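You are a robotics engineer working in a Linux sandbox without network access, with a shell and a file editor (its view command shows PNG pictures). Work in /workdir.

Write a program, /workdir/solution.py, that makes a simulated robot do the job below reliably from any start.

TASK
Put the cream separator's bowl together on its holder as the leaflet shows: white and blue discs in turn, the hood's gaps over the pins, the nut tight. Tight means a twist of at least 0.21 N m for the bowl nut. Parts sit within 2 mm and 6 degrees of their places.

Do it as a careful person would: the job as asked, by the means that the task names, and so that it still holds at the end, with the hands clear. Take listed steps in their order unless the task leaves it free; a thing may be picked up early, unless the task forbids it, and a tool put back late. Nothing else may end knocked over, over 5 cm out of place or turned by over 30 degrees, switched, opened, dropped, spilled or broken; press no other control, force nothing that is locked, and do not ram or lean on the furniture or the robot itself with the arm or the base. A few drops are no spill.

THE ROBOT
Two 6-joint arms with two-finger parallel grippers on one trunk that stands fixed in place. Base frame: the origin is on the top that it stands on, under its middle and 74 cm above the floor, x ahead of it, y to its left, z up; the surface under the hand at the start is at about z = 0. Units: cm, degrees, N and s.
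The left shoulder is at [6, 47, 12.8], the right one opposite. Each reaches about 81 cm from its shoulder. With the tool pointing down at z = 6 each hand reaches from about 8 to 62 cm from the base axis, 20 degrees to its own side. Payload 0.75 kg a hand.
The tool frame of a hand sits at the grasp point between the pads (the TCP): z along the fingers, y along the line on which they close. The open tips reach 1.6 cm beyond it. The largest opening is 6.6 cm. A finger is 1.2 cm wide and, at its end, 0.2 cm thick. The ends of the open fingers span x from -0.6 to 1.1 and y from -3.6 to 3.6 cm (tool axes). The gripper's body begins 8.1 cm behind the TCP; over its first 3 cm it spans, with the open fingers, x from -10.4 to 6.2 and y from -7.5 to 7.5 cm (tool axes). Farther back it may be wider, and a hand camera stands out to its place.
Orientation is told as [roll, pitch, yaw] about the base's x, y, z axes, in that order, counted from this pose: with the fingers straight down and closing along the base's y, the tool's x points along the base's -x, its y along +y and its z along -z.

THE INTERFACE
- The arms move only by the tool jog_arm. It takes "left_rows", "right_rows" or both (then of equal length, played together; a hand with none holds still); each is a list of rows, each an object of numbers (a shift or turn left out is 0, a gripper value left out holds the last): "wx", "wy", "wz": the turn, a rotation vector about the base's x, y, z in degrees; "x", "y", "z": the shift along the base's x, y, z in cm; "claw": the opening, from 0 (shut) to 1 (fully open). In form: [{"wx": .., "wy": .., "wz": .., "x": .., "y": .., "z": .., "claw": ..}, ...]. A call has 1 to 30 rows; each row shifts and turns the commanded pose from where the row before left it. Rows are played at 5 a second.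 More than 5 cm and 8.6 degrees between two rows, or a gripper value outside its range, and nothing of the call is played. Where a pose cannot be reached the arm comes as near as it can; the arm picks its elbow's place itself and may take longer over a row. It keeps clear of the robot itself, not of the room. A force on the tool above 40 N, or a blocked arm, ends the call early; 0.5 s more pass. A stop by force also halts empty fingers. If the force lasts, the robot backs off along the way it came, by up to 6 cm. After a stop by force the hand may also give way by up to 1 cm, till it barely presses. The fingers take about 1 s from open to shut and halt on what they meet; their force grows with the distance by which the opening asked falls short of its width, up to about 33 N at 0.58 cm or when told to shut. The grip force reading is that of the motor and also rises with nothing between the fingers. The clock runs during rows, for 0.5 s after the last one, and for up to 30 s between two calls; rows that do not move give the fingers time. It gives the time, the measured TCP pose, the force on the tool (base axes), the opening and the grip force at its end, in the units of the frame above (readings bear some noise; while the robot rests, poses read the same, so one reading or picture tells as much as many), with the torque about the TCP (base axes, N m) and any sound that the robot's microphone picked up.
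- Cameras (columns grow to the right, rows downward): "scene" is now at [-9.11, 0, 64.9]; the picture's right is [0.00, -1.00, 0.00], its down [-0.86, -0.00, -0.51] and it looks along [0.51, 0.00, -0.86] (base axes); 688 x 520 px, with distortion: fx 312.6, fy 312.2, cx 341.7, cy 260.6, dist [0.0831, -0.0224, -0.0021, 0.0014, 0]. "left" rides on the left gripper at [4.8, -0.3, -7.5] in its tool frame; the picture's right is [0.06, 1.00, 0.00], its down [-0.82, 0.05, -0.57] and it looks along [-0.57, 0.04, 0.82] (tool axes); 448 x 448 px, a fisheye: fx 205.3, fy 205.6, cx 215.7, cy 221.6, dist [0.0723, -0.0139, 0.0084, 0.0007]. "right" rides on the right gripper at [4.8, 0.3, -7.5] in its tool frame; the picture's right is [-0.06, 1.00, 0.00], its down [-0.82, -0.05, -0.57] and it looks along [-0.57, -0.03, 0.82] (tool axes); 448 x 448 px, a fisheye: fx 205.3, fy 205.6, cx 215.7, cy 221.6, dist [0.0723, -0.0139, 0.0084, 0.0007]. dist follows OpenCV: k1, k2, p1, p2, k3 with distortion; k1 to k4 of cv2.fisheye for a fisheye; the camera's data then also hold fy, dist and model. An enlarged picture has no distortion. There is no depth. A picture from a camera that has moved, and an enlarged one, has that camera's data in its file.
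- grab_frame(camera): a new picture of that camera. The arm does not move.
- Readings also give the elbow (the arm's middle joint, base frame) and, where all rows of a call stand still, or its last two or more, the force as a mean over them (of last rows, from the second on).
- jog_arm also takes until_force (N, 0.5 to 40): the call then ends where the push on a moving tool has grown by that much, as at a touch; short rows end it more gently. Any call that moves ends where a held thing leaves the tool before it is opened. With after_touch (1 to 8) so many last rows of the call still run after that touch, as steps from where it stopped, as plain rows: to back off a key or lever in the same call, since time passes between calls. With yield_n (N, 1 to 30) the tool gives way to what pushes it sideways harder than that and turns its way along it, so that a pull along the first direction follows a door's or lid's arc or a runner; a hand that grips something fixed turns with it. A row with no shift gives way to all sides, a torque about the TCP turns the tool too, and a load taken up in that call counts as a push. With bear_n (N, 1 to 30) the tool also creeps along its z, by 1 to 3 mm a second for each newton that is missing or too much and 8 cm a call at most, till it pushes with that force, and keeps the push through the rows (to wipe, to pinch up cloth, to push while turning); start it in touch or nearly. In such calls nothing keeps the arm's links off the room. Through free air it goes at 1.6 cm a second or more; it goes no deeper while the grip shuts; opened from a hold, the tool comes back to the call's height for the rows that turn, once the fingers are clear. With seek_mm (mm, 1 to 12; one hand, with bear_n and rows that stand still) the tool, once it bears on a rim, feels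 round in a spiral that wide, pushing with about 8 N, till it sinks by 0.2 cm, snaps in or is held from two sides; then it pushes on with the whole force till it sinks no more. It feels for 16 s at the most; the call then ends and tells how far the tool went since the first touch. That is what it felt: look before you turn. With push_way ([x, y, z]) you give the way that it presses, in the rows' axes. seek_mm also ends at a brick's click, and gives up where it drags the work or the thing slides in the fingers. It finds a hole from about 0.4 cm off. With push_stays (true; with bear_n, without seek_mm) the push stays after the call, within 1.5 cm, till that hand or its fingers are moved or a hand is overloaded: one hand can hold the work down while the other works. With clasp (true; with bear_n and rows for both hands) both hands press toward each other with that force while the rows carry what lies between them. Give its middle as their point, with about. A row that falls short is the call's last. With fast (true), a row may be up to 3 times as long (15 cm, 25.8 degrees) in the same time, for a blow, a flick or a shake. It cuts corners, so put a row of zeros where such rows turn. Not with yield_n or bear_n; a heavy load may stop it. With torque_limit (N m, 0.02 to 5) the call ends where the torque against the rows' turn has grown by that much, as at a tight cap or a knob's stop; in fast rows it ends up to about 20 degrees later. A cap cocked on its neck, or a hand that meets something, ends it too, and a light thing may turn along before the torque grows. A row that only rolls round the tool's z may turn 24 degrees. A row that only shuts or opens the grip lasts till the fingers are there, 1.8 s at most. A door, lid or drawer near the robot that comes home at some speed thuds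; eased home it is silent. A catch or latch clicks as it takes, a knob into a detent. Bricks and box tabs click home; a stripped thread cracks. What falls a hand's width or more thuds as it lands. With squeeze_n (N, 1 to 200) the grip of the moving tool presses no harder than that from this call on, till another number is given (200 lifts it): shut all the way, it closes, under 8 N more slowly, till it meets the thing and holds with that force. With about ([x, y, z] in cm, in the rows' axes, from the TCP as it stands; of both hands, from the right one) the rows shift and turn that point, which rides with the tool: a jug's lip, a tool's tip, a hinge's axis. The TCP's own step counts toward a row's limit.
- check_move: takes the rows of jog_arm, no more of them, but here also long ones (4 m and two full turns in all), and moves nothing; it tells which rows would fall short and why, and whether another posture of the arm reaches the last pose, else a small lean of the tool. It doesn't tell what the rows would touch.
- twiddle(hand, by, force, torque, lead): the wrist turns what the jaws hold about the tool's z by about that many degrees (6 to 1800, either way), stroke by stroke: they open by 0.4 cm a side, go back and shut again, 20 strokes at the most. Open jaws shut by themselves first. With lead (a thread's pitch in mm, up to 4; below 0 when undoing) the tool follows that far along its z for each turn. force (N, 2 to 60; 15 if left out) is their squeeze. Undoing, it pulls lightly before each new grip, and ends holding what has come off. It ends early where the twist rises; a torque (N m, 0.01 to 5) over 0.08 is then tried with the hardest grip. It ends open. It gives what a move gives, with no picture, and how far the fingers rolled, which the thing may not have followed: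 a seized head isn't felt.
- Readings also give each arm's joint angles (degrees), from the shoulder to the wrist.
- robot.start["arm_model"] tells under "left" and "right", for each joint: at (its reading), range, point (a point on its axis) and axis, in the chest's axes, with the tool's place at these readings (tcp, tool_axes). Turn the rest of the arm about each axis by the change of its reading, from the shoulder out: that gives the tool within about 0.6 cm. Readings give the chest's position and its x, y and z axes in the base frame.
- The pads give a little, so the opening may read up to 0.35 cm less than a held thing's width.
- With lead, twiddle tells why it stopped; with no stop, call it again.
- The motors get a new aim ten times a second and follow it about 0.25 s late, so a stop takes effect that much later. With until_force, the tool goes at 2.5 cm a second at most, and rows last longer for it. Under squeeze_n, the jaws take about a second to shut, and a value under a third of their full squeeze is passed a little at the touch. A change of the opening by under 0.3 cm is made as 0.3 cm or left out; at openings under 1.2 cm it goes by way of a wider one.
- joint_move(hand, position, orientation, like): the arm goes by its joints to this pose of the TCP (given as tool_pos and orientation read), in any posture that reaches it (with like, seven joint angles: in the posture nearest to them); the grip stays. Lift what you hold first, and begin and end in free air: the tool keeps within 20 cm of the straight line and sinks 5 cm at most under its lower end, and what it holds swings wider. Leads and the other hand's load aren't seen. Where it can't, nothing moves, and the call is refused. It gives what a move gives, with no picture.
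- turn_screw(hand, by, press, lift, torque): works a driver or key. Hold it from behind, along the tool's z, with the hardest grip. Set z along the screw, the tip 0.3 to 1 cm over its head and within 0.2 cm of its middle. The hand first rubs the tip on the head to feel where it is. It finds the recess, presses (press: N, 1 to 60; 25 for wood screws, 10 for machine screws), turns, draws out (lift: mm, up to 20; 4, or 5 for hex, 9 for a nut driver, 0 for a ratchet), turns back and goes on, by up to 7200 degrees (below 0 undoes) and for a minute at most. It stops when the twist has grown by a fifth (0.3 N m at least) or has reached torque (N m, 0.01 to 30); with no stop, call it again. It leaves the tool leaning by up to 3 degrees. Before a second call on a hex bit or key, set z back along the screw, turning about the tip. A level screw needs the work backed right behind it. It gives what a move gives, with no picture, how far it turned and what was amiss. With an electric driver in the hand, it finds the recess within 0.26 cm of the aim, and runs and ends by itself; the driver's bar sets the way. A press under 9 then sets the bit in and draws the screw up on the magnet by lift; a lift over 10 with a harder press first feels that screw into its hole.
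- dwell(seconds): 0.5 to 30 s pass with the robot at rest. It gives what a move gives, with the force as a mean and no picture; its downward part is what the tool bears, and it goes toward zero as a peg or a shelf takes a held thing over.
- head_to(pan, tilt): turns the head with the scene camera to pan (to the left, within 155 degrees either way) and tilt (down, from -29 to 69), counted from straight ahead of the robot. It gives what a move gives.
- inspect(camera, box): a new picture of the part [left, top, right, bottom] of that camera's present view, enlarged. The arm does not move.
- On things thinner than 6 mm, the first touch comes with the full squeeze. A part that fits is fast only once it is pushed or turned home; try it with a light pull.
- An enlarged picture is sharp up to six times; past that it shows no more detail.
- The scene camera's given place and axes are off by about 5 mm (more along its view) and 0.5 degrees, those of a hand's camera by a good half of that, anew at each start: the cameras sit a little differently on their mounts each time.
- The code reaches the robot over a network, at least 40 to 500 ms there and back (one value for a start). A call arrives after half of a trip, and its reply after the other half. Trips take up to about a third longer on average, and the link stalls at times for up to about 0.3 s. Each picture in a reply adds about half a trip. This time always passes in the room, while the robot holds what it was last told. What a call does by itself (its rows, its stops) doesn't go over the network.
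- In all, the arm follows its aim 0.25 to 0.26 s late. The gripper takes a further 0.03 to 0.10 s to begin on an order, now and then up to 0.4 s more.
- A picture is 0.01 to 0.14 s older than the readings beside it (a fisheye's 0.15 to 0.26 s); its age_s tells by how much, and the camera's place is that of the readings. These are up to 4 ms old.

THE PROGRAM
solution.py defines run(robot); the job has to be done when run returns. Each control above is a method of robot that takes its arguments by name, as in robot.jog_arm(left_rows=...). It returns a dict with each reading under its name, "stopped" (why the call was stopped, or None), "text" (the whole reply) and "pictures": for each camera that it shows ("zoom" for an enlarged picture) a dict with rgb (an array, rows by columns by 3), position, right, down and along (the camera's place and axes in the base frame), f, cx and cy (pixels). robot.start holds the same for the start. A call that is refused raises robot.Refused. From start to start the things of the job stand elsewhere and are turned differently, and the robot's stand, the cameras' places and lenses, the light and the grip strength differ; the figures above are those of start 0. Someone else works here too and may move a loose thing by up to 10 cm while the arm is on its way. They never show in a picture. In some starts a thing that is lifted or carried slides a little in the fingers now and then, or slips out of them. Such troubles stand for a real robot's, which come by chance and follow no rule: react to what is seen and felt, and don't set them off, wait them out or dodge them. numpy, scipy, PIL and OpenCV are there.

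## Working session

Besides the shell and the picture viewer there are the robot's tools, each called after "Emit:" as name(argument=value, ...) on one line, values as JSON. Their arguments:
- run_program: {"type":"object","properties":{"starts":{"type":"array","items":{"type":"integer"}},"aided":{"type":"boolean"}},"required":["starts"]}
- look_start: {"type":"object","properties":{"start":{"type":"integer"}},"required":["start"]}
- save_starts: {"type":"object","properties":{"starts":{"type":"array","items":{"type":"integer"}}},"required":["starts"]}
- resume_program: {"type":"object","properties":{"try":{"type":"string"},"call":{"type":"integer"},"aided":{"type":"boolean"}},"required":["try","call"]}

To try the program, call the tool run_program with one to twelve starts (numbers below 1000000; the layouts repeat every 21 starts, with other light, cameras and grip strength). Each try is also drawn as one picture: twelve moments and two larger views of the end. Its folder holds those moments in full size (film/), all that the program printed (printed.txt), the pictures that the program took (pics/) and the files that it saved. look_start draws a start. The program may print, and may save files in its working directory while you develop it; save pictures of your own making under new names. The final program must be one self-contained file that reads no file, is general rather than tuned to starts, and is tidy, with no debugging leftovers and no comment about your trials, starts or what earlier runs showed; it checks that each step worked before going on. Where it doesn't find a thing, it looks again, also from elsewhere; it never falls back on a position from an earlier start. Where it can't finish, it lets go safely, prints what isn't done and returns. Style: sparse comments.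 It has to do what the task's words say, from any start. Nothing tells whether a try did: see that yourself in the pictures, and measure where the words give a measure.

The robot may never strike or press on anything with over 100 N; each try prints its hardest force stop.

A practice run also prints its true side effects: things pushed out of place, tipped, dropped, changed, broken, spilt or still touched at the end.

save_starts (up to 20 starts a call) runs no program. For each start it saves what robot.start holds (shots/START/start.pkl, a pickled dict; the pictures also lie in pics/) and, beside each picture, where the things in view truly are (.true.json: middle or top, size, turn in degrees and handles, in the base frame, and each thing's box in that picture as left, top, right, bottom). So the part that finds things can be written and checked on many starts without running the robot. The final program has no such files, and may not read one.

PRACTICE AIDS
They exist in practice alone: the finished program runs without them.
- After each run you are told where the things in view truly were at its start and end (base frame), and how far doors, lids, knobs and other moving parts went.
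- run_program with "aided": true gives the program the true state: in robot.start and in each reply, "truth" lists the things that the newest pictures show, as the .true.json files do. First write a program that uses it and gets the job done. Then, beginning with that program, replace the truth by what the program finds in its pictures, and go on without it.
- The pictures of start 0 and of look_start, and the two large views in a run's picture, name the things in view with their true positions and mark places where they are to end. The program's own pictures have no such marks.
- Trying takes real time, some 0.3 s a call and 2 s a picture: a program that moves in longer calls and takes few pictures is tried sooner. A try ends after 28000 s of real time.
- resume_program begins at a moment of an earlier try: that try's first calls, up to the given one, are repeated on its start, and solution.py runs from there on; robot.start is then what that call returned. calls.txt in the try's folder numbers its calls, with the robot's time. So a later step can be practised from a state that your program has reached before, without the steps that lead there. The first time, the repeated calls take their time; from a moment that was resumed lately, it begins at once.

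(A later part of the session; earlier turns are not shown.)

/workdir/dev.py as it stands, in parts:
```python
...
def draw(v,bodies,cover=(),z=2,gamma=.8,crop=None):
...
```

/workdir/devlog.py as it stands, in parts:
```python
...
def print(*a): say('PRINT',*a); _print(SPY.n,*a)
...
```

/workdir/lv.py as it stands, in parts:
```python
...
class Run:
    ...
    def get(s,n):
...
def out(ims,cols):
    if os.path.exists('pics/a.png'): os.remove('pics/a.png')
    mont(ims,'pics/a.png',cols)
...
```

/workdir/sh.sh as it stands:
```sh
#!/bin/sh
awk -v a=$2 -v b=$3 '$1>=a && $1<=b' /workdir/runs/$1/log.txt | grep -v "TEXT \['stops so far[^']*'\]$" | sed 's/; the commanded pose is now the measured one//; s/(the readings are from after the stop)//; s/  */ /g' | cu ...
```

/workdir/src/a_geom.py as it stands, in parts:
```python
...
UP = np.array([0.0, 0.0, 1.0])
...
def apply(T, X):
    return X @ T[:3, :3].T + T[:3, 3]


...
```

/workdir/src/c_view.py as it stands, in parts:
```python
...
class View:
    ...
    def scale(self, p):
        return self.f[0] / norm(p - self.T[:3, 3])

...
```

Emit:
run_program(starts=[25,37,38,32,45,49,42,44,51,52,56,57], aided=true)

```text
start 25: the program ran to its end; ended at 1029 s after 690 calls; force stops 0; side effects: none; picture: runs/017_start25/film.png
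truly, at the start (base frame, cm): bowl base middle [43.4, 29.9, 5.3], turned -148.0 degrees; sealing ring middle [28.4, -49.9, 1.5], turned -72.0 degrees; distributor cone middle [45.8, 13.2, 2.9], turned -52.0 degrees; white disc middle [19.8, 6.0, 3.0], turned -82.0 degrees; blue disc middle [19.6, -37.0, 3.0], turned -84.0 degrees; white disc middle [28.9, 7.3, 3.0], turned -82.0 degrees; blue disc middle [18.5, 15.1, 3.0], turned -82.0 degrees; white disc middle [18.7, -27.9, 3.0], turned -84.0 degrees; blue disc middle [27.0, -17.8, 3.0], turned -84.0 degrees; white disc middle [17.8, -18.7, 3.0], turned -84.0 degrees; blue disc middle [17.2, 24.2, 3.0], turned -82.0 degrees; white disc middle [27.6, 16.4, 3.0], turned -82.0 degrees; red top disc middle [27.8, -27.0, 3.7], turned -84.0 degrees; bowl hood middle [44.4, -16.7, 3.6], turned -111.0 degrees; bowl nut middle [41.9, -42.7, 0.7], turned -1.0 degrees; drying board middle [23.1, 15.7, 2.3], turned -82.0 degrees
truly, at the end (base frame, cm): bowl base middle [26.5, -5.0, 6.7], turned 87.0 degrees; sealing ring middle [26.4, -5.0, 3.4], turned 1.0 degrees; distributor cone middle [26.5, -5.0, 6.4], turned -85.0 degrees; white disc middle [26.5, -4.9, 4.6], turned -105.0 degrees; white disc middle [26.4, -4.9, 5.2], turned -92.0 degrees; blue disc middle [26.5, -4.9, 4.9], turned -104.0 degrees; blue disc middle [26.5, -4.9, 6.3], turned -73.0 degrees; white disc middle [26.5, -5.0, 6.6], turned -103.0 degrees; blue disc middle [26.5, -4.9, 5.6], turned -104.0 degrees; white disc middle [26.4, -5.0, 5.9], turned -102.0 degrees; red top disc middle [26.5, -5.0, 8.4], turned -63.0 degrees; bowl hood middle [26.5, -4.9, 7.2], turned -94.0 degrees; bowl nut middle [26.5, -5.0, 11.4], turned -166.0 degrees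; ring rest middle [28.3, -49.9, 0.7], turned -72.0 degrees; bowl rest middle [26.5, 38.0, 1.0], turned -90.0 degrees; drying board middle [23.3, -27.4, 2.3], turned -84.0 degrees
end: 690 calls 1029s cpu 66

start 37: the program ran to its end; ended at 468 s after 321 calls; force stops 0; side effects: none; picture: runs/017_start37/film.png
truly, at the start (base frame, cm): bowl base middle [31.2, 36.3, 5.3], turned -116.0 degrees; sealing ring middle [19.0, -56.5, 1.5], turned -68.0 degrees; distributor cone middle [38.2, 9.9, 2.9], turned -82.0 degrees; white disc middle [15.3, 3.0, 3.0], turned -96.0 degrees; blue disc middle [22.4, -42.2, 3.0], turned -93.0 degrees; white disc middle [24.5, 2.1, 3.0], turned -96.0 degrees; blue disc middle [16.3, 12.2, 3.0], turned -96.0 degrees; white disc middle [22.8, -33.0, 3.0], turned -93.0 degrees; blue disc middle [32.4, -24.3, 3.0], turned -93.0 degrees; white disc middle [23.2, -23.8, 3.0], turned -93.0 degrees; blue disc middle [17.2, 21.3, 3.0], turned -96.0 degrees; white disc middle [25.4, 11.2, 3.0], turned -96.0 degrees; red top disc middle [32.0, -33.5, 3.7], turned -93.0 degrees; bowl hood middle [31.5, -48.3, 4.5], turned -94.0 degrees; bowl nut middle [44.5, -35.8, 0.7], turned -89.0 degrees; drying board middle [20.8, 11.7, 2.3], turned -96.0 degrees
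truly, at the end (base frame, cm): bowl base middle [21.5, -10.0, 6.7], turned -92.0 degrees; sealing ring middle [21.4, -10.0, 3.4], turned 43.0 degrees; distributor cone middle [38.2, 9.9, 2.9], turned -82.0 degrees; white disc middle [15.3, 3.0, 3.0], turned -96.0 degrees; blue disc middle [22.4, -42.2, 3.0], turned -93.0 degrees; white disc middle [24.5, 2.1, 3.0], turned -96.0 degrees; blue disc middle [16.3, 12.2, 3.0], turned -96.0 degrees; white disc middle [22.8, -33.0, 3.0], turned -93.0 degrees; blue disc middle [32.4, -24.3, 3.0], turned -93.0 degrees; white disc middle [23.2, -23.8, 3.0], turned -93.0 degrees; blue disc middle [17.2, 21.3, 3.0], turned -96.0 degrees; white disc middle [25.4, 11.2, 3.0], turned -96.0 degrees; red top disc middle [32.0, -33.5, 3.7], turned -93.0 degrees; bowl hood middle [31.5, -48.3, 4.5], turned -94.0 degrees; bowl nut middle [44.5, -35.8, 0.7], turned -89.0 degrees; ring rest middle [19.0, -56.5, 0.7], turned -68.0 degrees
196 Setback: the ring is not in its seat
207 Setback: the fingers missed the ring
212 Setback: the ring is not in its seat
225 Setback: the fingers do not come round the ring
240 Setback: the fingers missed the ring
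245 Setback: the ring is not in its seat
258 Setback: the fingers do not come round the ring
272 Setback: the fingers missed the ring
277 Setback: the ring is not in its seat
292 Setback: the fingers do not come round the ring
306 Setback: the fingers do not come round the ring
319 Setback: the fingers do not come round the ring
319 Not done: ring, cone, white disc, blue disc, white disc, blue disc, white disc, blue disc, white disc, blue disc, white disc, top disc, hood, nut (the fingers do not come round the ring)
end: 321 calls 468s cpu 46

start 38: the program ran to its end; ended at 366 s after 279 calls; force stops 0; side effects: none; picture: runs/017_start38/film.png
truly, at the start (base frame, cm): bowl base middle [30.0, 48.9, 5.3], turned 35.0 degrees; sealing ring middle [25.0, -47.7, 1.5], turned -115.0 degrees; distributor cone middle [44.5, 35.2, 3.6], turned -160.0 degrees; white disc middle [31.6, 12.6, 3.0], turned -99.0 degrees; blue disc middle [24.8, -30.4, 3.0], turned -91.0 degrees; white disc middle [40.7, 11.3, 3.0], turned -99.0 degrees; blue disc middle [33.0, 21.7, 3.0], turned -99.0 degrees; white disc middle [25.0, -21.2, 3.0], turned -91.0 degrees; blue disc middle [34.4, -12.1, 3.0], turned -91.0 degrees; white disc middle [25.2, -12.0, 3.0], turned -91.0 degrees; blue disc middle [34.3, 30.8, 3.0], turned -99.0 degrees; white disc middle [42.1, 20.4, 3.0], turned -99.0 degrees; red top disc middle [34.2, -21.3, 3.7], turned -91.0 degrees; bowl hood middle [50.0, -32.2, 3.6], turned 33.0 degrees; bowl nut middle [36.9, -41.6, 0.7], turned 68.0 degrees; drying board middle [29.6, -21.3, 2.3], turned -91.0 degrees
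truly, at the end (base frame, cm): bowl base middle [26.4, -0.1, 6.7], turned -90.0 degrees; sealing ring middle [26.3, -0.2, 3.4], turned -45.0 degrees; distributor cone middle [44.5, 35.2, 3.6], turned -160.0 degrees; white disc middle [31.6, 12.6, 3.0], turned -99.0 degrees; blue disc middle [24.8, -30.4, 3.0], turned -91.0 degrees; white disc middle [40.7, 11.3, 3.0], turned -99.0 degrees; blue disc middle [33.0, 21.7, 3.0], turned -99.0 degrees; white disc middle [25.0, -21.2, 3.0], turned -91.0 degrees; blue disc middle [34.4, -12.1, 3.0], turned -91.0 degrees; white disc middle [25.2, -12.0, 3.0], turned -91.0 degrees; blue disc middle [34.3, 30.8, 3.0], turned -99.0 degrees; white disc middle [42.1, 20.4, 3.0], turned -99.0 degrees; red top disc middle [34.2, -21.3, 3.7], turned -91.0 degrees; bowl hood middle [50.0, -32.2, 3.6], turned 33.0 degrees; bowl nut middle [36.9, -41.6, 0.7], turned 68.0 degrees; ring rest middle [24.9, -47.6, 0.7], turned -115.0 degrees
103 Setback: the ring is not in its seat
115 Setback: the fingers do not come round the ring
131 Setback: the fingers do not come round the ring
147 Setback: the fingers do not come round the ring
166 Setback: the fingers do not come round the ring
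185 Setback: the fingers do not come round the ring
207 Setback: the fingers do not come round the ring
237 Setback: the fingers missed the ring
242 Setback: the ring is not in its seat
259 Setback: the fingers missed the ring
264 Setback: the ring is not in its seat
277 Setback: the fingers do not come round the ring
277 Not done: ring, cone, white disc, blue disc, white disc, blue disc, white disc, blue disc, white disc, blue disc, white disc, top disc, hood, nut (the fingers do not come round the ring)
end: 279 calls 366s cpu 40

start 32: the program ran to its end; ended at 1095 s after 785 calls; force stops 0; side effects: none; picture: runs/017_start32/film.png
truly, at the start (base frame, cm): bowl base middle [12.3, 35.0, 5.2], turned -112.0 degrees; sealing ring middle [18.9, -56.5, 1.5], turned -105.0 degrees; distributor cone middle [35.0, 32.0, 2.9], turned -25.0 degrees; white disc middle [24.7, 1.7, 3.0], turned -99.0 degrees; blue disc middle [25.6, -41.7, 3.0], turned -77.0 degrees; white disc middle [33.8, 0.3, 3.0], turned -99.0 degrees; blue disc middle [26.1, 10.8, 3.0], turned -99.0 degrees; white disc middle [23.5, -32.7, 3.0], turned -77.0 degrees; blue disc middle [30.3, -21.7, 3.0], turned -77.0 degrees; white disc middle [21.4, -23.8, 3.0], turned -77.0 degrees; blue disc middle [27.5, 19.9, 3.0], turned -99.0 degrees; white disc middle [35.2, 9.4, 3.0], turned -99.0 degrees; red top disc middle [32.4, -30.6, 3.7], turned -77.0 degrees; bowl hood middle [31.6, -60.0, 3.6], turned -77.0 degrees; bowl nut middle [40.5, -54.4, 0.7], turned 175.0 degrees; drying board middle [27.9, -31.7, 2.3], turned -77.0 degrees
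truly, at the end (base frame, cm): bowl base middle [21.5, -10.0, 6.7], turned 87.0 degrees; sealing ring middle [21.4, -10.0, 3.4], turned -6.0 degrees; distributor cone middle [21.5, -10.0, 6.4], turned -102.0 degrees; white disc middle [21.5, -9.9, 4.6], turned -111.0 degrees; blue disc middle [21.5, -9.9, 7.0], turned -61.0 degrees; white disc middle [21.5, -9.9, 5.2], turned -87.0 degrees; blue disc middle [21.5, -9.9, 4.9], turned -114.0 degrees; white disc middle [21.5, -10.0, 7.3], turned -53.0 degrees; blue disc middle [21.5, -9.9, 6.3], turned -2.0 degrees; white disc middle [21.5, -10.0, 6.6], turned -84.0 degrees; blue disc middle [21.5, -9.9, 5.6], turned -158.0 degrees; white disc middle [21.5, -10.0, 5.9], turned -147.0 degrees; red top disc middle [21.6, -10.0, 8.4], turned -44.0 degrees; bowl hood middle [21.6, -10.1, 7.2], turned 87.0 degrees; bowl nut middle [21.5, -10.0, 11.4], turned 17.0 degrees; ring rest middle [18.6, -57.0, 0.7], turned -104.0 degrees
37 Setback: the base lies out of reach
146 Setback: the ring is not in its seat
159 Setback: the fingers missed the ring
end: 785 calls 1095s cpu 90

start 45: the program ran to its end; ended at 659 s after 447 calls; force stops 0; side effects: none; picture: runs/017_start45/film.png
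truly, at the start (base frame, cm): bowl base middle [24.0, 53.7, 5.3], turned -178.0 degrees; sealing ring middle [19.8, -39.4, 1.5], turned -118.0 degrees; distributor cone middle [41.1, 41.2, 3.4], turned 152.0 degrees; white disc middle [25.9, 17.7, 3.0], turned -100.0 degrees; blue disc middle [23.8, -24.8, 3.0], turned -93.0 degrees; white disc middle [34.9, 16.2, 3.0], turned -100.0 degrees; blue disc middle [27.4, 26.8, 3.0], turned -100.0 degrees; white disc middle [24.3, -15.6, 3.0], turned -93.0 degrees; blue disc middle [33.9, -6.8, 3.0], turned -93.0 degrees; white disc middle [24.7, -6.4, 3.0], turned -93.0 degrees; blue disc middle [29.0, 35.9, 3.0], turned -100.0 degrees; white disc middle [36.5, 25.2, 3.0], turned -100.0 degrees; red top disc middle [33.4, -16.0, 3.7], turned -93.0 degrees; bowl hood middle [37.8, -27.9, 4.3], turned -79.0 degrees; bowl nut middle [47.3, -36.3, 0.7], turned -22.0 degrees; bowl rest middle [26.7, 47.5, 1.0], turned -88.0 degrees
truly, at the end (base frame, cm): bowl base middle [26.6, 4.9, 6.7], turned 90.0 degrees; sealing ring middle [26.6, 5.0, 3.4], turned -40.0 degrees; distributor cone middle [41.1, 41.2, 3.4], turned 152.0 degrees; white disc middle [25.9, 17.7, 3.0], turned -100.0 degrees; blue disc middle [23.8, -24.8, 3.0], turned -93.0 degrees; white disc middle [34.9, 16.2, 3.0], turned -100.0 degrees; blue disc middle [27.4, 26.8, 3.0], turned -100.0 degrees; white disc middle [24.3, -15.6, 3.0], turned -93.0 degrees; blue disc middle [33.9, -6.8, 3.0], turned -93.0 degrees; white disc middle [24.7, -6.4, 3.0], turned -93.0 degrees; blue disc middle [29.0, 35.9, 3.0], turned -100.0 degrees; white disc middle [36.5, 25.2, 3.0], turned -100.0 degrees; red top disc middle [33.4, -16.0, 3.7], turned -93.0 degrees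; bowl hood middle [37.8, -27.9, 4.3], turned -79.0 degrees; bowl nut middle [47.3, -36.3, 0.7], turned -22.0 degrees; bowl rest middle [26.7, 47.5, 1.0], turned -88.0 degrees
97 Setback: the ring has left the fingers
104 Setback: the ring is not in its seat
136 Setback: the ring lies out of reach
191 Setback: the ring lies out of reach
246 Setback: the ring lies out of reach
361 Setback: the ring is not in its seat
374 Setback: the fingers do not come round the ring
387 Setback: the fingers do not come round the ring
400 Setback: the fingers do not come round the ring
416 Setback: the fingers do not come round the ring
429 Setback: the fingers do not come round the ring
445 Setback: the fingers do not come round the ring
445 Not done: ring, cone, white disc, blue disc, white disc, blue disc, white disc, blue disc, white disc, blue disc, white disc, top disc, hood, nut (the fingers do not come round the ring)
end: 447 calls 659s cpu 57

start 49: the program ran to its end; ended at 420 s after 361 calls; force stops 0; side effects: none; picture: runs/017_start49/film.png
truly, at the start (base frame, cm): bowl base middle [21.9, 47.4, 5.5], turned -24.0 degrees; sealing ring middle [27.9, -47.7, 1.5], turned -95.0 degrees; distributor cone middle [43.3, 28.4, 2.9], turned -30.0 degrees; white disc middle [18.2, 14.6, 3.0], turned -95.0 degrees; blue disc middle [25.5, -31.9, 3.0], turned -90.0 degrees; white disc middle [27.3, 13.8, 3.0], turned -95.0 degrees; blue disc middle [19.0, 23.7, 3.0], turned -95.0 degrees; white disc middle [25.5, -22.7, 3.0], turned -90.0 degrees; blue disc middle [34.8, -13.6, 3.0], turned -90.0 degrees; white disc middle [25.6, -13.5, 3.0], turned -90.0 degrees; blue disc middle [19.8, 32.9, 3.0], turned -95.0 degrees; white disc middle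 [28.1, 22.9, 3.0], turned -95.0 degrees; red top disc middle [34.7, -22.8, 3.7], turned -90.0 degrees; bowl hood middle [49.8, -41.4, 3.6], turned -100.0 degrees; bowl nut middle [48.2, -11.8, 0.7], turned -93.0 degrees; ring rest middle [27.9, -47.7, 0.7], turned -95.0 degrees
truly, at the end (base frame, cm): bowl base middle [26.5, 0.0, 6.7], turned -92.0 degrees; sealing ring middle [26.5, -0.1, 3.4], turned -22.0 degrees; distributor cone middle [43.3, 28.4, 2.9], turned -30.0 degrees; white disc middle [18.2, 14.6, 3.0], turned -95.0 degrees; blue disc middle [25.5, -31.9, 3.0], turned -90.0 degrees; white disc middle [27.3, 13.8, 3.0], turned -95.0 degrees; blue disc middle [19.0, 23.7, 3.0], turned -95.0 degrees; white disc middle [25.5, -22.7, 3.0], turned -90.0 degrees; blue disc middle [34.8, -13.6, 3.0], turned -90.0 degrees; white disc middle [25.6, -13.5, 3.0], turned -90.0 degrees; blue disc middle [19.8, 32.9, 3.0], turned -95.0 degrees; white disc middle [28.1, 22.9, 3.0], turned -95.0 degrees; red top disc middle [34.7, -22.8, 3.7], turned -90.0 degrees; bowl hood middle [49.8, -41.4, 3.6], turned -100.0 degrees; bowl nut middle [48.2, -11.8, 0.7], turned -93.0 degrees; ring rest middle [27.8, -47.8, 0.7], turned -94.0 degrees
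116 Setback: the ring is not in its seat
131 Setback: the fingers do not come round the ring
144 Setback: the fingers do not come round the ring
160 Setback: the fingers do not come round the ring
180 Setback: the fingers do not come round the ring
202 Setback: the fingers do not come round the ring
225 Setback: the fingers do not come round the ring
247 Setback: the fingers do not come round the ring
268 Setback: the fingers do not come round the ring
297 Setback: the fingers do not come round the ring
328 Setback: the fingers do not come round the ring
359 Setback: the fingers do not come round the ring
359 Not done: ring, cone, white disc, blue disc, white disc, blue disc, white disc, blue disc, white disc, blue disc, white disc, top disc, hood, nut (the fingers do not come round the ring)
end: 361 calls 420s cpu 52

start 42: the program ran to its end; ended at 1065 s after 674 calls; force stops 0; side effects: none; picture: runs/017_start42/film.png
truly, at the start (base frame, cm): bowl base middle [3.8, 29.4, 5.3], turned 47.0 degrees; sealing ring middle [27.7, -47.7, 1.5], turned -79.0 degrees; distributor cone middle [42.8, 36.9, 2.9], turned -19.0 degrees; white disc middle [26.8, 7.3, 3.0], turned -101.0 degrees; blue disc middle [21.0, -36.2, 3.0], turned -94.0 degrees; white disc middle [35.8, 5.5, 3.0], turned -101.0 degrees; blue disc middle [28.5, 16.3, 3.0], turned -101.0 degrees; white disc middle [21.6, -27.0, 3.0], turned -94.0 degrees; blue disc middle [31.4, -18.4, 3.0], turned -94.0 degrees; white disc middle [22.3, -17.8, 3.0], turned -94.0 degrees; blue disc middle [30.2, 25.3, 3.0], turned -101.0 degrees; white disc middle [37.5, 14.6, 3.0], turned -101.0 degrees; red top disc middle [30.8, -27.6, 3.7], turned -94.0 degrees; bowl hood middle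 [51.7, -38.2, 3.6], turned 53.0 degrees; bowl nut middle [39.0, -49.3, 0.7], turned 87.0 degrees; drying board middle [33.0, 15.4, 2.3], turned -101.0 degrees
truly, at the end (base frame, cm): bowl base middle [26.5, -5.0, 6.7], turned 87.0 degrees; sealing ring middle [26.5, -5.0, 3.4], turned -20.0 degrees; distributor cone middle [26.5, -5.0, 6.4], turned -82.0 degrees; white disc middle [26.5, -5.1, 4.6], turned -102.0 degrees; white disc middle [26.5, -5.0, 5.2], turned -103.0 degrees; blue disc middle [26.5, -5.1, 4.9], turned -103.0 degrees; blue disc middle [26.5, -5.0, 6.3], turned -70.0 degrees; white disc middle [26.5, -5.0, 6.6], turned -94.0 degrees; blue disc middle [26.5, -5.0, 5.6], turned -142.0 degrees; white disc middle [26.5, -5.1, 5.9], turned -122.0 degrees; red top disc middle [26.5, -5.0, 8.4], turned -72.0 degrees; bowl hood middle [26.5, -5.0, 7.2], turned 87.0 degrees; bowl nut middle [26.5, -5.0, 11.4], turned 74.0 degrees; ring rest middle [27.7, -47.7, 0.7], turned -79.0 degrees; bowl rest middle [26.5, 38.0, 1.0], turned -90.0 degrees; drying board middle [26.2, -27.3, 2.3], turned -94.0 degrees
end: 674 calls 1064s cpu 71

start 44: the program ran to its end; ended at 1236 s after 765 calls; force stops 0; side effects: none; picture: runs/017_start44/film.png
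truly, at the start (base frame, cm): bowl base middle [14.4, 30.0, 5.5], turned 121.0 degrees; sealing ring middle [27.5, -51.9, 1.5], turned -88.0 degrees; distributor cone middle [13.3, 8.2, 2.9], turned -16.0 degrees; white disc middle [28.2, 8.8, 3.0], turned -86.0 degrees; blue disc middle [20.6, -36.9, 3.0], turned -87.0 degrees; white disc middle [37.4, 9.3, 3.0], turned -86.0 degrees; blue disc middle [27.6, 18.0, 3.0], turned -86.0 degrees; white disc middle [20.1, -27.7, 3.0], turned -87.0 degrees; blue disc middle [28.8, -18.1, 3.0], turned -87.0 degrees; white disc middle [19.6, -18.6, 3.0], turned -87.0 degrees; blue disc middle [27.1, 27.1, 3.0], turned -86.0 degrees; white disc middle [36.8, 18.5, 3.0], turned -86.0 degrees; red top disc middle [29.3, -27.3, 3.7], turned -87.0 degrees; bowl hood middle [41.2, -25.3, 3.6], turned -166.0 degrees; bowl nut middle [42.8, -42.6, 0.7], turned 74.0 degrees; drying board middle [32.2, 18.2, 2.3], turned -86.0 degrees
truly, at the end (base frame, cm): bowl base middle [26.5, -5.0, 6.7], turned 87.0 degrees; sealing ring middle [26.5, -5.0, 3.4], turned -4.0 degrees; distributor cone middle [26.5, -5.1, 6.4], turned -55.0 degrees; white disc middle [26.5, -5.1, 5.9], turned -85.0 degrees; blue disc middle [26.5, -5.0, 5.6], turned -86.0 degrees; white disc middle [26.5, -5.1, 6.6], turned -109.0 degrees; blue disc middle [26.5, -5.1, 6.3], turned -100.0 degrees; white disc middle [26.4, -5.1, 5.2], turned -87.0 degrees; blue disc middle [26.4, -5.1, 4.9], turned -87.0 degrees; white disc middle [26.5, -5.1, 4.6], turned -87.0 degrees; blue disc middle [26.5, -5.0, 7.0], turned -129.0 degrees; white disc middle [26.5, -5.1, 7.3], turned -117.0 degrees; red top disc middle [26.5, -5.0, 8.4], turned -64.0 degrees; bowl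 hood middle [26.5, -5.1, 7.2], turned -95.0 degrees; bowl nut middle [26.5, -5.0, 11.4], turned 74.0 degrees; ring rest middle [27.4, -51.9, 0.7], turned -88.0 degrees
295 Setback: the blue disc has left the fingers
532 Setback: the hood is not in its seat
end: 765 calls 1236s cpu 79

start 51: the program ran to its end; ended at 1121 s after 789 calls; force stops 0; side effects: none; picture: runs/017_start51/film.png
truly, at the start (base frame, cm): bowl base middle [26.3, 44.3, 5.3], turned -5.0 degrees; sealing ring middle [30.9, -54.9, 1.5], turned -60.0 degrees; distributor cone middle [43.7, 14.4, 2.9], turned -88.0 degrees; white disc middle [15.6, 4.0, 3.0], turned -102.0 degrees; blue disc middle [21.0, -41.9, 3.0], turned -90.0 degrees; white disc middle [24.6, 2.0, 3.0], turned -102.0 degrees; blue disc middle [17.5, 13.0, 3.0], turned -102.0 degrees; white disc middle [21.0, -32.7, 3.0], turned -90.0 degrees; blue disc middle [30.2, -23.5, 3.0], turned -90.0 degrees; white disc middle [21.0, -23.5, 3.0], turned -90.0 degrees; blue disc middle [19.5, 22.0, 3.0], turned -102.0 degrees; white disc middle [26.5, 11.0, 3.0], turned -102.0 degrees; red top disc middle [30.2, -32.7, 3.7], turned -90.0 degrees; bowl hood middle [33.4, -11.6, 3.6], turned 7.0 degrees; leaflet middle [53.4, -14.7, 13.3], turned -77.0 degrees; drying board middle [25.6, -32.7, 2.3], turned -90.0 degrees
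truly, at the end (base frame, cm): bowl base middle [21.5, -10.0, 6.7], turned -93.0 degrees; bowl hood middle [21.4, -9.9, 7.2], turned 86.0 degrees; bowl nut middle [21.5, -10.0, 11.4], turned 74.0 degrees; ring rest middle [30.9, -55.0, 0.7], turned -60.0 degrees; bowl rest middle [21.5, 33.0, 1.0], turned -90.0 degrees; drying board middle [25.6, -32.7, 2.3], turned -90.0 degrees
end: 789 calls 1121s cpu 82

start 52: the program ran to its end; ended at 949 s after 635 calls; force stops 0; side effects: none; picture: runs/017_start52/film.png
truly, at the start (base frame, cm): bowl base middle [17.4, 55.6, 5.3], turned -113.0 degrees; sealing ring middle [39.1, -37.5, 1.5], turned -111.0 degrees; distributor cone middle [36.7, 43.5, 3.4], turned -144.0 degrees; white disc middle [28.4, 17.0, 3.0], turned -84.0 degrees; blue disc middle [25.8, -25.7, 3.0], turned -90.0 degrees; white disc middle [37.6, 18.0, 3.0], turned -84.0 degrees; blue disc middle [27.4, 26.1, 3.0], turned -84.0 degrees; white disc middle [25.8, -16.5, 3.0], turned -90.0 degrees; blue disc middle [34.9, -7.3, 3.0], turned -90.0 degrees; white disc middle [25.7, -7.3, 3.0], turned -90.0 degrees; blue disc middle [26.4, 35.3, 3.0], turned -84.0 degrees; white disc middle [36.5, 27.2, 3.0], turned -84.0 degrees; red top disc middle [35.0, -16.5, 3.7], turned -90.0 degrees; bowl hood middle [46.5, -18.5, 3.6], turned -61.0 degrees; bowl nut middle [14.8, -33.0, 0.7], turned 153.0 degrees; ring rest middle [39.1, -37.5, 0.7], turned -111.0 degrees
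truly, at the end (base frame, cm): bowl base middle [26.5, 5.1, 6.7], turned 90.0 degrees; sealing ring middle [26.6, 5.1, 3.4], turned -75.0 degrees; distributor cone middle [36.7, 43.5, 3.4], turned -144.0 degrees; white disc middle [28.4, 17.0, 3.0], turned -84.0 degrees; blue disc middle [25.8, -25.7, 3.0], turned -90.0 degrees; white disc middle [37.6, 18.0, 3.0], turned -84.0 degrees; blue disc middle [27.4, 26.1, 3.0], turned -84.0 degrees; white disc middle [25.8, -16.5, 3.0], turned -90.0 degrees; blue disc middle [34.9, -7.3, 3.0], turned -90.0 degrees; white disc middle [25.7, -7.3, 3.0], turned -90.0 degrees; blue disc middle [26.4, 35.3, 3.0], turned -84.0 degrees; white disc middle [36.5, 27.2, 3.0], turned -84.0 degrees; red top disc middle [35.0, -16.5, 3.7], turned -90.0 degrees; bowl hood middle [46.5, -18.5, 3.6], turned -61.0 degrees; bowl nut middle [14.8, -33.0, 0.7], turned 153.0 degrees; bowl rest middle [26.5, 48.0, 1.0], turned -90.0 degrees
108 Setback: the ring is not in its seat
155 Setback: the fingers missed the ring
160 Setback: the ring is not in its seat
192 Setback: the ring lies out of reach
246 Setback: the ring lies out of reach
306 Setback: the ring is not where it was seen
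360 Setback: the ring lies out of reach
414 Setback: the ring lies out of reach
468 Setback: the ring lies out of reach
522 Setback: the ring lies out of reach
576 Setback: the ring lies out of reach
634 Setback: the ring is not where it was seen
634 Not done: ring, cone, white disc, blue disc, white disc, blue disc, white disc, blue disc, white disc, blue disc, white disc, top disc, hood, nut (the ring is not where it was seen)
end: 635 calls 949s cpu 86

start 56: the program ran to its end; ended at 349 s after 217 calls; force stops 1, the hardest at 54 N; side effects: none; picture: runs/017_start56/film.png
truly, at the start (base frame, cm): bowl base middle [38.6, 44.5, 5.3], turned 162.0 degrees; sealing ring middle [21.6, -48.1, 1.5], turned -96.0 degrees; distributor cone middle [43.1, 25.6, 2.9], turned -11.0 degrees; white disc middle [25.3, 7.5, 3.0], turned -80.0 degrees; blue disc middle [23.8, -35.1, 3.0], turned -97.0 degrees; white disc middle [34.3, 9.0, 3.0], turned -80.0 degrees; blue disc middle [23.7, 16.6, 3.0], turned -80.0 degrees; white disc middle [24.9, -25.9, 3.0], turned -97.0 degrees; blue disc middle [35.1, -17.9, 3.0], turned -97.0 degrees; white disc middle [26.0, -16.8, 3.0], turned -97.0 degrees; blue disc middle [22.2, 25.6, 3.0], turned -80.0 degrees; white disc middle [32.8, 18.1, 3.0], turned -80.0 degrees; red top disc middle [34.0, -27.0, 3.7], turned -97.0 degrees; bowl hood middle [47.1, -37.1, 3.6], turned -142.0 degrees; bowl nut middle [37.2, -46.8, 0.7], turned 94.0 degrees; drying board middle [28.3, 17.3, 2.3], turned -80.0 degrees
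truly, at the end (base frame, cm): bowl base middle [26.6, -5.1, 6.7], turned 90.0 degrees; sealing ring middle [26.6, -5.1, 3.4], turned -16.0 degrees; distributor cone middle [43.1, 25.6, 2.9], turned -11.0 degrees; white disc middle [25.3, 7.5, 3.0], turned -80.0 degrees; blue disc middle [23.8, -35.1, 3.0], turned -97.0 degrees; white disc middle [34.3, 9.0, 3.0], turned -80.0 degrees; blue disc middle [23.7, 16.6, 3.0], turned -80.0 degrees; white disc middle [24.9, -25.9, 3.0], turned -97.0 degrees; blue disc middle [35.1, -17.9, 3.0], turned -97.0 degrees; white disc middle [26.0, -16.8, 3.0], turned -97.0 degrees; blue disc middle [22.2, 25.6, 3.0], turned -80.0 degrees; white disc middle [32.8, 18.1, 3.0], turned -80.0 degrees; red top disc middle [34.0, -27.0, 3.7], turned -97.0 degrees; bowl hood middle [47.1, -37.1, 3.6], turned -142.0 degrees; bowl nut middle [37.2, -46.8, 0.7], turned 94.0 degrees; ring rest middle [21.6, -48.1, 0.7], turned -96.0 degrees
93 Setback: the ring is not in its seat
109 Setback: the fingers missed the ring
114 Setback: the ring is not in its seat
127 Setback: the fingers missed the ring
132 Setback: the ring is not in its seat
145 Setback: the fingers missed the ring
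150 Setback: the ring is not in its seat
165 Setback: the fingers do not come round the ring
177 Setback: the right arm was stopped: stopped in row 7 (right hand): the force on the tool passed its limit at 54 N (the readings are from after the stop); the commanded pose is now the measured one
193 Setback: the fingers missed the ring
198 Setback: the ring is not in its seat
215 Setback: the fingers missed the ring
215 Not done: ring, cone, white disc, blue disc, white disc, blue disc, white disc, blue disc, white disc, blue disc, white disc, top disc, hood, nut (the fingers missed the ring)
end: 217 calls 349s cpu 36

start 57: the program ran to its end; ended at 1495 s after 720 calls; force stops 0; side effects: none; picture: runs/017_start57/film.png
truly, at the start (base frame, cm): bowl base middle [25.7, 58.7, 5.3], turned 32.0 degrees; sealing ring middle [13.0, -32.4, 1.5], turned -100.0 degrees; distributor cone middle [51.9, 30.5, 2.9], turned 74.0 degrees; white disc middle [19.5, 17.6, 3.0], turned -94.0 degrees; blue disc middle [26.0, -26.9, 3.0], turned -90.0 degrees; white disc middle [28.7, 17.0, 3.0], turned -94.0 degrees; blue disc middle [20.2, 26.7, 3.0], turned -94.0 degrees; white disc middle [26.0, -17.7, 3.0], turned -90.0 degrees; blue disc middle [35.2, -8.5, 3.0], turned -90.0 degrees; white disc middle [26.0, -8.5, 3.0], turned -90.0 degrees; blue disc middle [20.8, 35.9, 3.0], turned -94.0 degrees; white disc middle [29.3, 26.1, 3.0], turned -94.0 degrees; red top disc middle [35.2, -17.7, 3.7], turned -90.0 degrees; bowl hood middle [43.6, -33.5, 3.6], turned 26.0 degrees; bowl nut middle [15.7, -19.7, 0.7], turned 69.0 degrees; bowl rest middle [26.5, 48.0, 1.0], turned -90.0 degrees
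truly, at the end (base frame, cm): bowl base middle [26.6, 5.0, 6.7], turned -90.0 degrees; sealing ring middle [26.5, 4.9, 3.4], turned -99.0 degrees; distributor cone middle [51.9, 30.5, 2.9], turned 74.0 degrees; white disc middle [19.5, 17.6, 3.0], turned -94.0 degrees; blue disc middle [26.0, -26.9, 3.0], turned -90.0 degrees; white disc middle [28.7, 17.0, 3.0], turned -94.0 degrees; blue disc middle [20.2, 26.7, 3.0], turned -94.0 degrees; white disc middle [26.0, -17.7, 3.0], turned -90.0 degrees; blue disc middle [35.2, -8.5, 3.0], turned -90.0 degrees; white disc middle [26.0, -8.5, 3.0], turned -90.0 degrees; blue disc middle [20.8, 35.9, 3.0], turned -94.0 degrees; white disc middle [29.3, 26.1, 3.0], turned -94.0 degrees; red top disc middle [35.2, -17.7, 3.7], turned -90.0 degrees; bowl hood middle [43.6, -33.5, 3.6], turned 26.0 degrees; bowl nut middle [15.7, -19.7, 0.7], turned 69.0 degrees; bowl rest middle [26.5, 48.0, 1.0], turned -90.0 degrees
115 Setback: the ring is not in its seat
147 Setback: the ring lies out of reach
207 Setback: the ring is not where it was seen
262 Setback: the ring lies out of reach
321 Setback: the ring is not where it was seen
380 Setback: the ring is not where it was seen
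435 Setback: the ring lies out of reach
490 Setback: no ring is to be seen
545 Setback: the ring lies out of reach
603 Setback: the ring is not where it was seen
659 Setback: the ring lies out of reach
719 Setback: the ring is not where it was seen
719 Not done: ring, cone, white disc, blue disc, white disc, blue disc, white disc, blue disc, white disc, blue disc, white disc, top disc, hood, nut (the ring is not where it was seen)
end: 720 calls 1495s cpu 92
```

```bash
cd /workdir; cp -r src src_017; grep -h "ring seated" runs/017_*/log.txt | head -0; for d in runs/017_*; do echo $d; grep "ring seated" $d/log.txt | head -3; done; cat lv.py
```

```text
runs/017_start25
98 169s ring seated True [-0.14 -0.1 ] L 0.43 true [-0.2 -0.1] 3.6
runs/017_start32
146 208s ring seated False [ 0.09 -0.06] L 0.34 true [0.  0.1] 3.4
164 228s ring seated True [ 0.01 -0.03] L 0.45 true [0.  0.1] 3.4
runs/017_start37
196 293s ring seated False [ 0.13 -0.2 ] L 0.42 true [0. 0.] 3.4
212 313s ring seated False [ 0.02 -0.25] L 0.35 true [ 0.  -0.1] 3.4
245 357s ring seated False [-0.04 -0.15] L 0.34 true [-0.1  0. ] 3.4
runs/017_start38
103 169s ring seated False [ 0.12 -0.26] L 0.38 true [ 0.2 -0.1] 3.4
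242 316s ring seated False [ 0.07 -0.22] L 0.38 true [0.1 0. ] 3.4
264 342s ring seated False [ 0.06 -0.21] L 0.39 true [0.1 0. ] 3.4
runs/017_start42
100 172s ring seated True [ 0.05 -0.18] L 0.39 true [-0.1  0. ] 3.4
runs/017_start44
116 207s ring seated True [-0.01 -0.09] L 0.42 true [-0.1  0. ] 3.4
runs/017_start45
104 166s ring seated False [ 0.3  -0.08] L 0.41 true [0.3 0. ] 3.6
361 532s ring seated False [-0.03  0.2 ] L 0.51 true [0. 0.] 3.4
runs/017_start49
116 181s ring seated False [ 0.04 -0.04] L 0.33 true [-0.1  0.1] 3.4
runs/017_start51
108 177s ring seated True [ 0.02 -0.1 ] L 0.46 true [-0.1  0. ] 3.4
runs/017_start52
108 174s ring seated False [-0.04 -0.16] L 0.34 true [0.1 0. ] 3.4
160 205s ring seated False [-0.1  -0.15] L 0.35 true [0.1 0. ] 3.4
runs/017_start56
93 176s ring seated False [ 0.12 -0.24] L 0.32 true [0.2 0. ] 3.5
114 203s ring seated False [ 0.14 -0.23] L 0.48 true [ 0.  -0.1] 3.4
132 226s ring seated False [ 0.05 -0.26] L 0.47 true [ 0.  -0.1] 3.4
runs/017_start57
115 237s ring seated False [ 0.14 -0.23] L 0.45 true [-0.1 -0.1] 3.4
from dev import *
import os
def unpack(r): return dict(r,pictures={k:dict(p,rgb=cv2.imdecode(p['rgb'],1)) for k,p in r['pictures'].items()})
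def load(path):
    f=open(path,'rb'); L=[]
    while f.peek(1): L.append(pickle.load(f))
    return L[0] if len(L)==1 else L
class Run:
    def __init__(s,run):
        s.L=load(f'runs/{run}/log.pkl'); s.calls={l['n']:l for l in s.L if l['tag']=='call'}
        s.fits={}
        for l in s.L:
            if l['tag']=='fit': s.fits.setdefault(l['n'],[]).append(l)
    def reply(s,n):
        while s.calls[n]['name']!='jog_arm': n-=1
        return s.calls[n]['r']
    def pic(s,n):
        while not s.calls[n]['r']['pictures']: n-=1
        return n
    def get(s,n):
        n=s.pic(n); r=unpack(s.calls[n]['r']); v=View(list(r['pictures'].values())[0]); v.n=n; v.truth=r.get('truth'); B={}; side=s.calls[n]['k']['camera']
        for f in s.fits.get(n,[]):
            v.T=f['cam'].copy(); v.hand=f['hand']
            for i,(name,T,held,*_) in enumerate(f['bodies']):
                k=KINDS.get(name); sh=k.shape if k else HOLDER if name=='holder' else board(1 if i==1 else -1) if name=='board' else None
                if sh: B[name,i,len(f['bodies'])]=Body(sh,T.copy(),kind=k,held=held)
        cov=[Body(fingers(s.reply(n)[side+'_opening'])[0],np.eye(4),held=True)] if side!='scene' else []
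        return v,list(B.values()),cov
def out(ims,cols):
    if os.path.exists('pics/a.png'): os.remove('pics/a.png')
    mont(ims,'pics/a.png',cols)
def show(run,ns,cols=3,z=1.2):
    R=Run(run); ims=[]
    for n in ns:
        v,B,c=R.get(abs(n)); im=draw(v,B if n>0 else [],c,z=z*448/v.rgb.shape[1]); cv2.putText(im,f'{v.n}',(3,14),0,.5,(0,255,255)); ims.append(im)
    out(ims,cols)
if __name__=='__main__':
    show(sys.argv[1],[int(a) for a in sys.argv[4:]],int(sys.argv[2]),float(sys.argv[3]))
```

```bash
cd /workdir && export OMP_NUM_THREADS=1 && cat > t26.py <<'EOF'
from lv import *
ims=[]
for s,n in ((37,196),(38,103),(57,115),(25,98),(45,104),(56,114)):
    R=Run(f'017_start{s}'); v,B,c=R.get(n)
    ims.append(draw(v,[],c,z=448*1.15/v.rgb.shape[1],gamma=.6) if s in (37,25,45) else draw(v,B,c,z=448*1.15/v.rgb.shape[1],gamma=.6))
    print(v.rgb.shape, v.scale(B[0].p))
out(ims,3)
EOF
python3 t26.py
```

```text
(448, 448, 3) 40.181701649710185
(448, 448, 3) 37.4571909606623
(448, 448, 3) 36.22458260537029
(448, 448, 3) 41.11732745172747
(448, 448, 3) 34.83334275631424
(448, 448, 3) 41.18251029825511
```

View /workdir/pics/a.png

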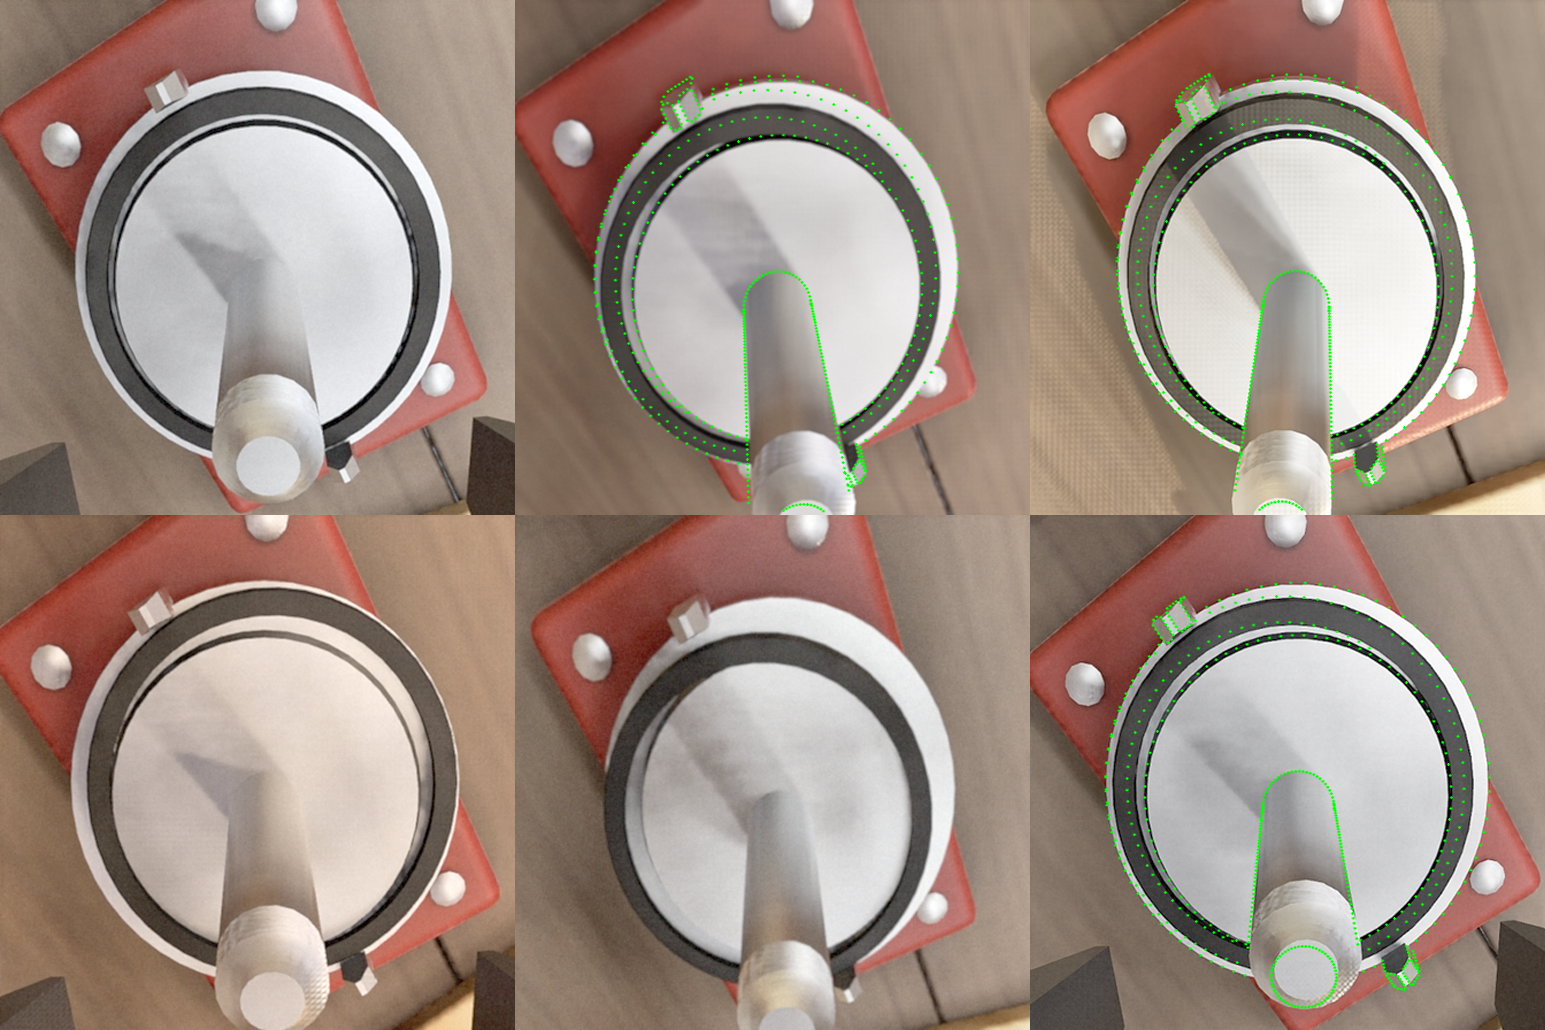

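```bash
cd /workdir && for s in 25 32 37 38 42 44 45 49 51 52 56 57; do echo == $s; n=$(grep -m1 "ring seated" runs/017_start$s/log.txt | cut -d' ' -f1); ./sh.sh 017_start$s $((n-11)) $n 200 | grep -v "claw\|TEXT" | tail -5 | grep -v "seat " | sed 's/seen.*jump/jump/; s/ring s[0-9.]* //'| grep "held\|seated"; done
```

```text
== 25
93 163s watch#93 jump 0.0 [0.01 0.04 0.02] | held L0.79 [26.62 -5.23 3.55] y74 t3.7 true [26.3, -5.1, 3.6] err [ 0.33 -0.14 0.15] y5 t2
98 169s ring seated True [-0.14 -0.1 ] L 0.43 true [-0.2 -0.1] 3.6
== 32
146 208s ring seated False [ 0.09 -0.06] L 0.34 true [0. 0.1] 3.4
== 37
196 293s ring seated False [ 0.13 -0.2 ] L 0.42 true [0. 0.] 3.4
== 38
103 169s ring seated False [ 0.12 -0.26] L 0.38 true [ 0.2 -0.1] 3.4
== 42
95 166s watch#95 jump 0.2 [-0.03 0.1 -0.04] | held L0.78 [26.4 -4.47 3.21] y64 t2.2 true [26.4, -5.2, 3.7] err [ 0. 0.72 -0.29] y-17 t3
100 172s ring seated True [ 0.05 -0.18] L 0.39 true [-0.1 0. ] 3.4
== 44
111 202s watch#111 jump 0.5 [-0.07 -0.19 0. ] | held L0.87 [25.17 -5.77 3.55] y86 t0.6 true [26.5, -5.0, 3.7] err [-1.34 -0.77 0.05] y-2 t2
116 207s ring seated True [-0.01 -0.09] L 0.42 true [-0.1 0. ] 3.4
== 45
104 166s ring seated False [ 0.3 -0.08] L 0.41 true [0.3 0. ] 3.6
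== 49
116 181s ring seated False [ 0.04 -0.04] L 0.33 true [-0.1 0.1] 3.4
== 51
103 172s watch#103 jump 0.1 [-0.01 -0.03 -0.05] | held L0.86 [ 21.89 -10.69 3.45] y87 t1.9 true [21.4, -10.1, 3.6] err [ 0.5 -0.6 0.05] y32 t2
108 177s ring seated True [ 0.02 -0.1 ] L 0.46 true [-0.1 0. ] 3.4
== 52
108 174s ring seated False [-0.04 -0.16] L 0.34 true [0.1 0. ] 3.4
== 56
93 176s ring seated False [ 0.12 -0.24] L 0.32 true [0.2 0. ] 3.5
== 57
115 237s ring seated False [ 0.14 -0.23] L 0.45 true [-0.1 -0.1] 3.4
```

```bash
cd /workdir && export OMP_NUM_THREADS=1 && cat > t27.py <<'EOF'
from lv import *
import glob
pre=sys.argv[1]; kind=sys.argv[2]; tn,h={'ring':('sealing ring',.2),'hood':('bowl hood',3.6),'nut':('bowl nut',.65),'cone':('distributor cone',2.85)}[kind]
for d in sorted(glob.glob(f'runs/{pre}_*')):
    R=Run(d.split('/')[1]); txt=[]; done=False
    for n in sorted(R.fits):
        F=R.fits[n]
        if n not in R.calls or F[0]['bodies'][0][0]!='holder': continue
        H=F[0]['bodies'][0][1]; f=F[-1]; name,T,held,sup,seen=f['bodies'][0]
        tr={t['name']:t for t in R.calls[n]['r'].get('truth') or []}
        if tn not in tr or 'bowl base' not in tr: continue
        t=np.array(tr[tn]['centre'])-np.r_[tr['bowl base']['centre'][:2],0]
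        if name==kind and held:
            W=f['cam']@f['hand']@T; c=apply(W,UP*h)-H[:3,3]
            if c[2]<h+6 or kind!='ring': txt.append(f'{n}: {c} {t}')
        elif txt and not held:
            txt.append(f'=> {t}'); break
    print(d[-2:],' | '.join(txt[-3:]))
EOF
python3 t27.py 017 ring
```

```text
25 90: [-0.    0.01  4.83] [0.  0.1 4.7] | 93: [-0.1  -0.07  3.75] [-0.3  0.   3.6] | => [-0.2 -0.1  3.6]
32 138: [-0.04  0.01  4.88] [-0.1  0.1  4.8] | 141: [0.06 0.03 3.85] [0.  0.1 3.7] | => [0.  0.1 3.4]
37 188: [-0.01  0.02  4.96] [0.  0.  4.9] | 191: [-0.01 -0.02  3.72] [0.  0.  3.6] | => [0.  0.  3.4]
38 95: [0.01 0.05 4.86] [0.  0.  4.9] | 98: [ 0.13 -0.14  3.41] [ 0.1 -0.2  3.6] | => [ 0.2 -0.1  3.4]
42 92: [-0.04 -0.04  4.92] [0.  0.  4.8] | 95: [-0.16 -0.28  3.41] [-0.1 -0.1  3.7] | => [-0.1  0.   3.4]
44 108: [ 0.02 -0.    4.97] [0.1 0.1 4.8] | 111: [-0.05 -0.03  3.75] [-0.1  0.   3.7] | => [-0.1  0.   3.4]
45 87: [ 0.01 -0.16  4.63] [ 0.  -0.2  4.5] | 92: [ 0.03 -0.09  4.76] [ 0.1 -0.1  4.6] | => [0.3 0.  3.6]
49 108: [ 0.03 -0.07  4.94] [0.  0.  4.7] | 111: [-0.12  0.09  3.88] [-0.2  0.1  3.7] | => [-0.1  0.1  3.4]
51 100: [ 0.01 -0.06  4.95] [ 0.  -0.1  4.8] | 103: [-0.03 -0.02  3.65] [-0.2 -0.1  3.6] | => [-0.1  0.   3.4]
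52 101: [-0.03 -0.05  4.77] [0.  0.1 4.8] | 103: [0.04 0.09 4.1 ] [0.  0.2 4. ] | => [0.1 0.  3.4]
56 85: [0.06 0.   4.95] [0.1 0.  4.9] | 88: [0.27 0.03 3.95] [0.3 0.  3.8] | => [0.2 0.  3.5]
57 107: [-0.03 -0.08  4.9 ] [0.  0.  4.8] | 110: [-0.02 -0.2   3.67] [ 0.  -0.2  3.6] | => [-0.1 -0.1  3.4]
```

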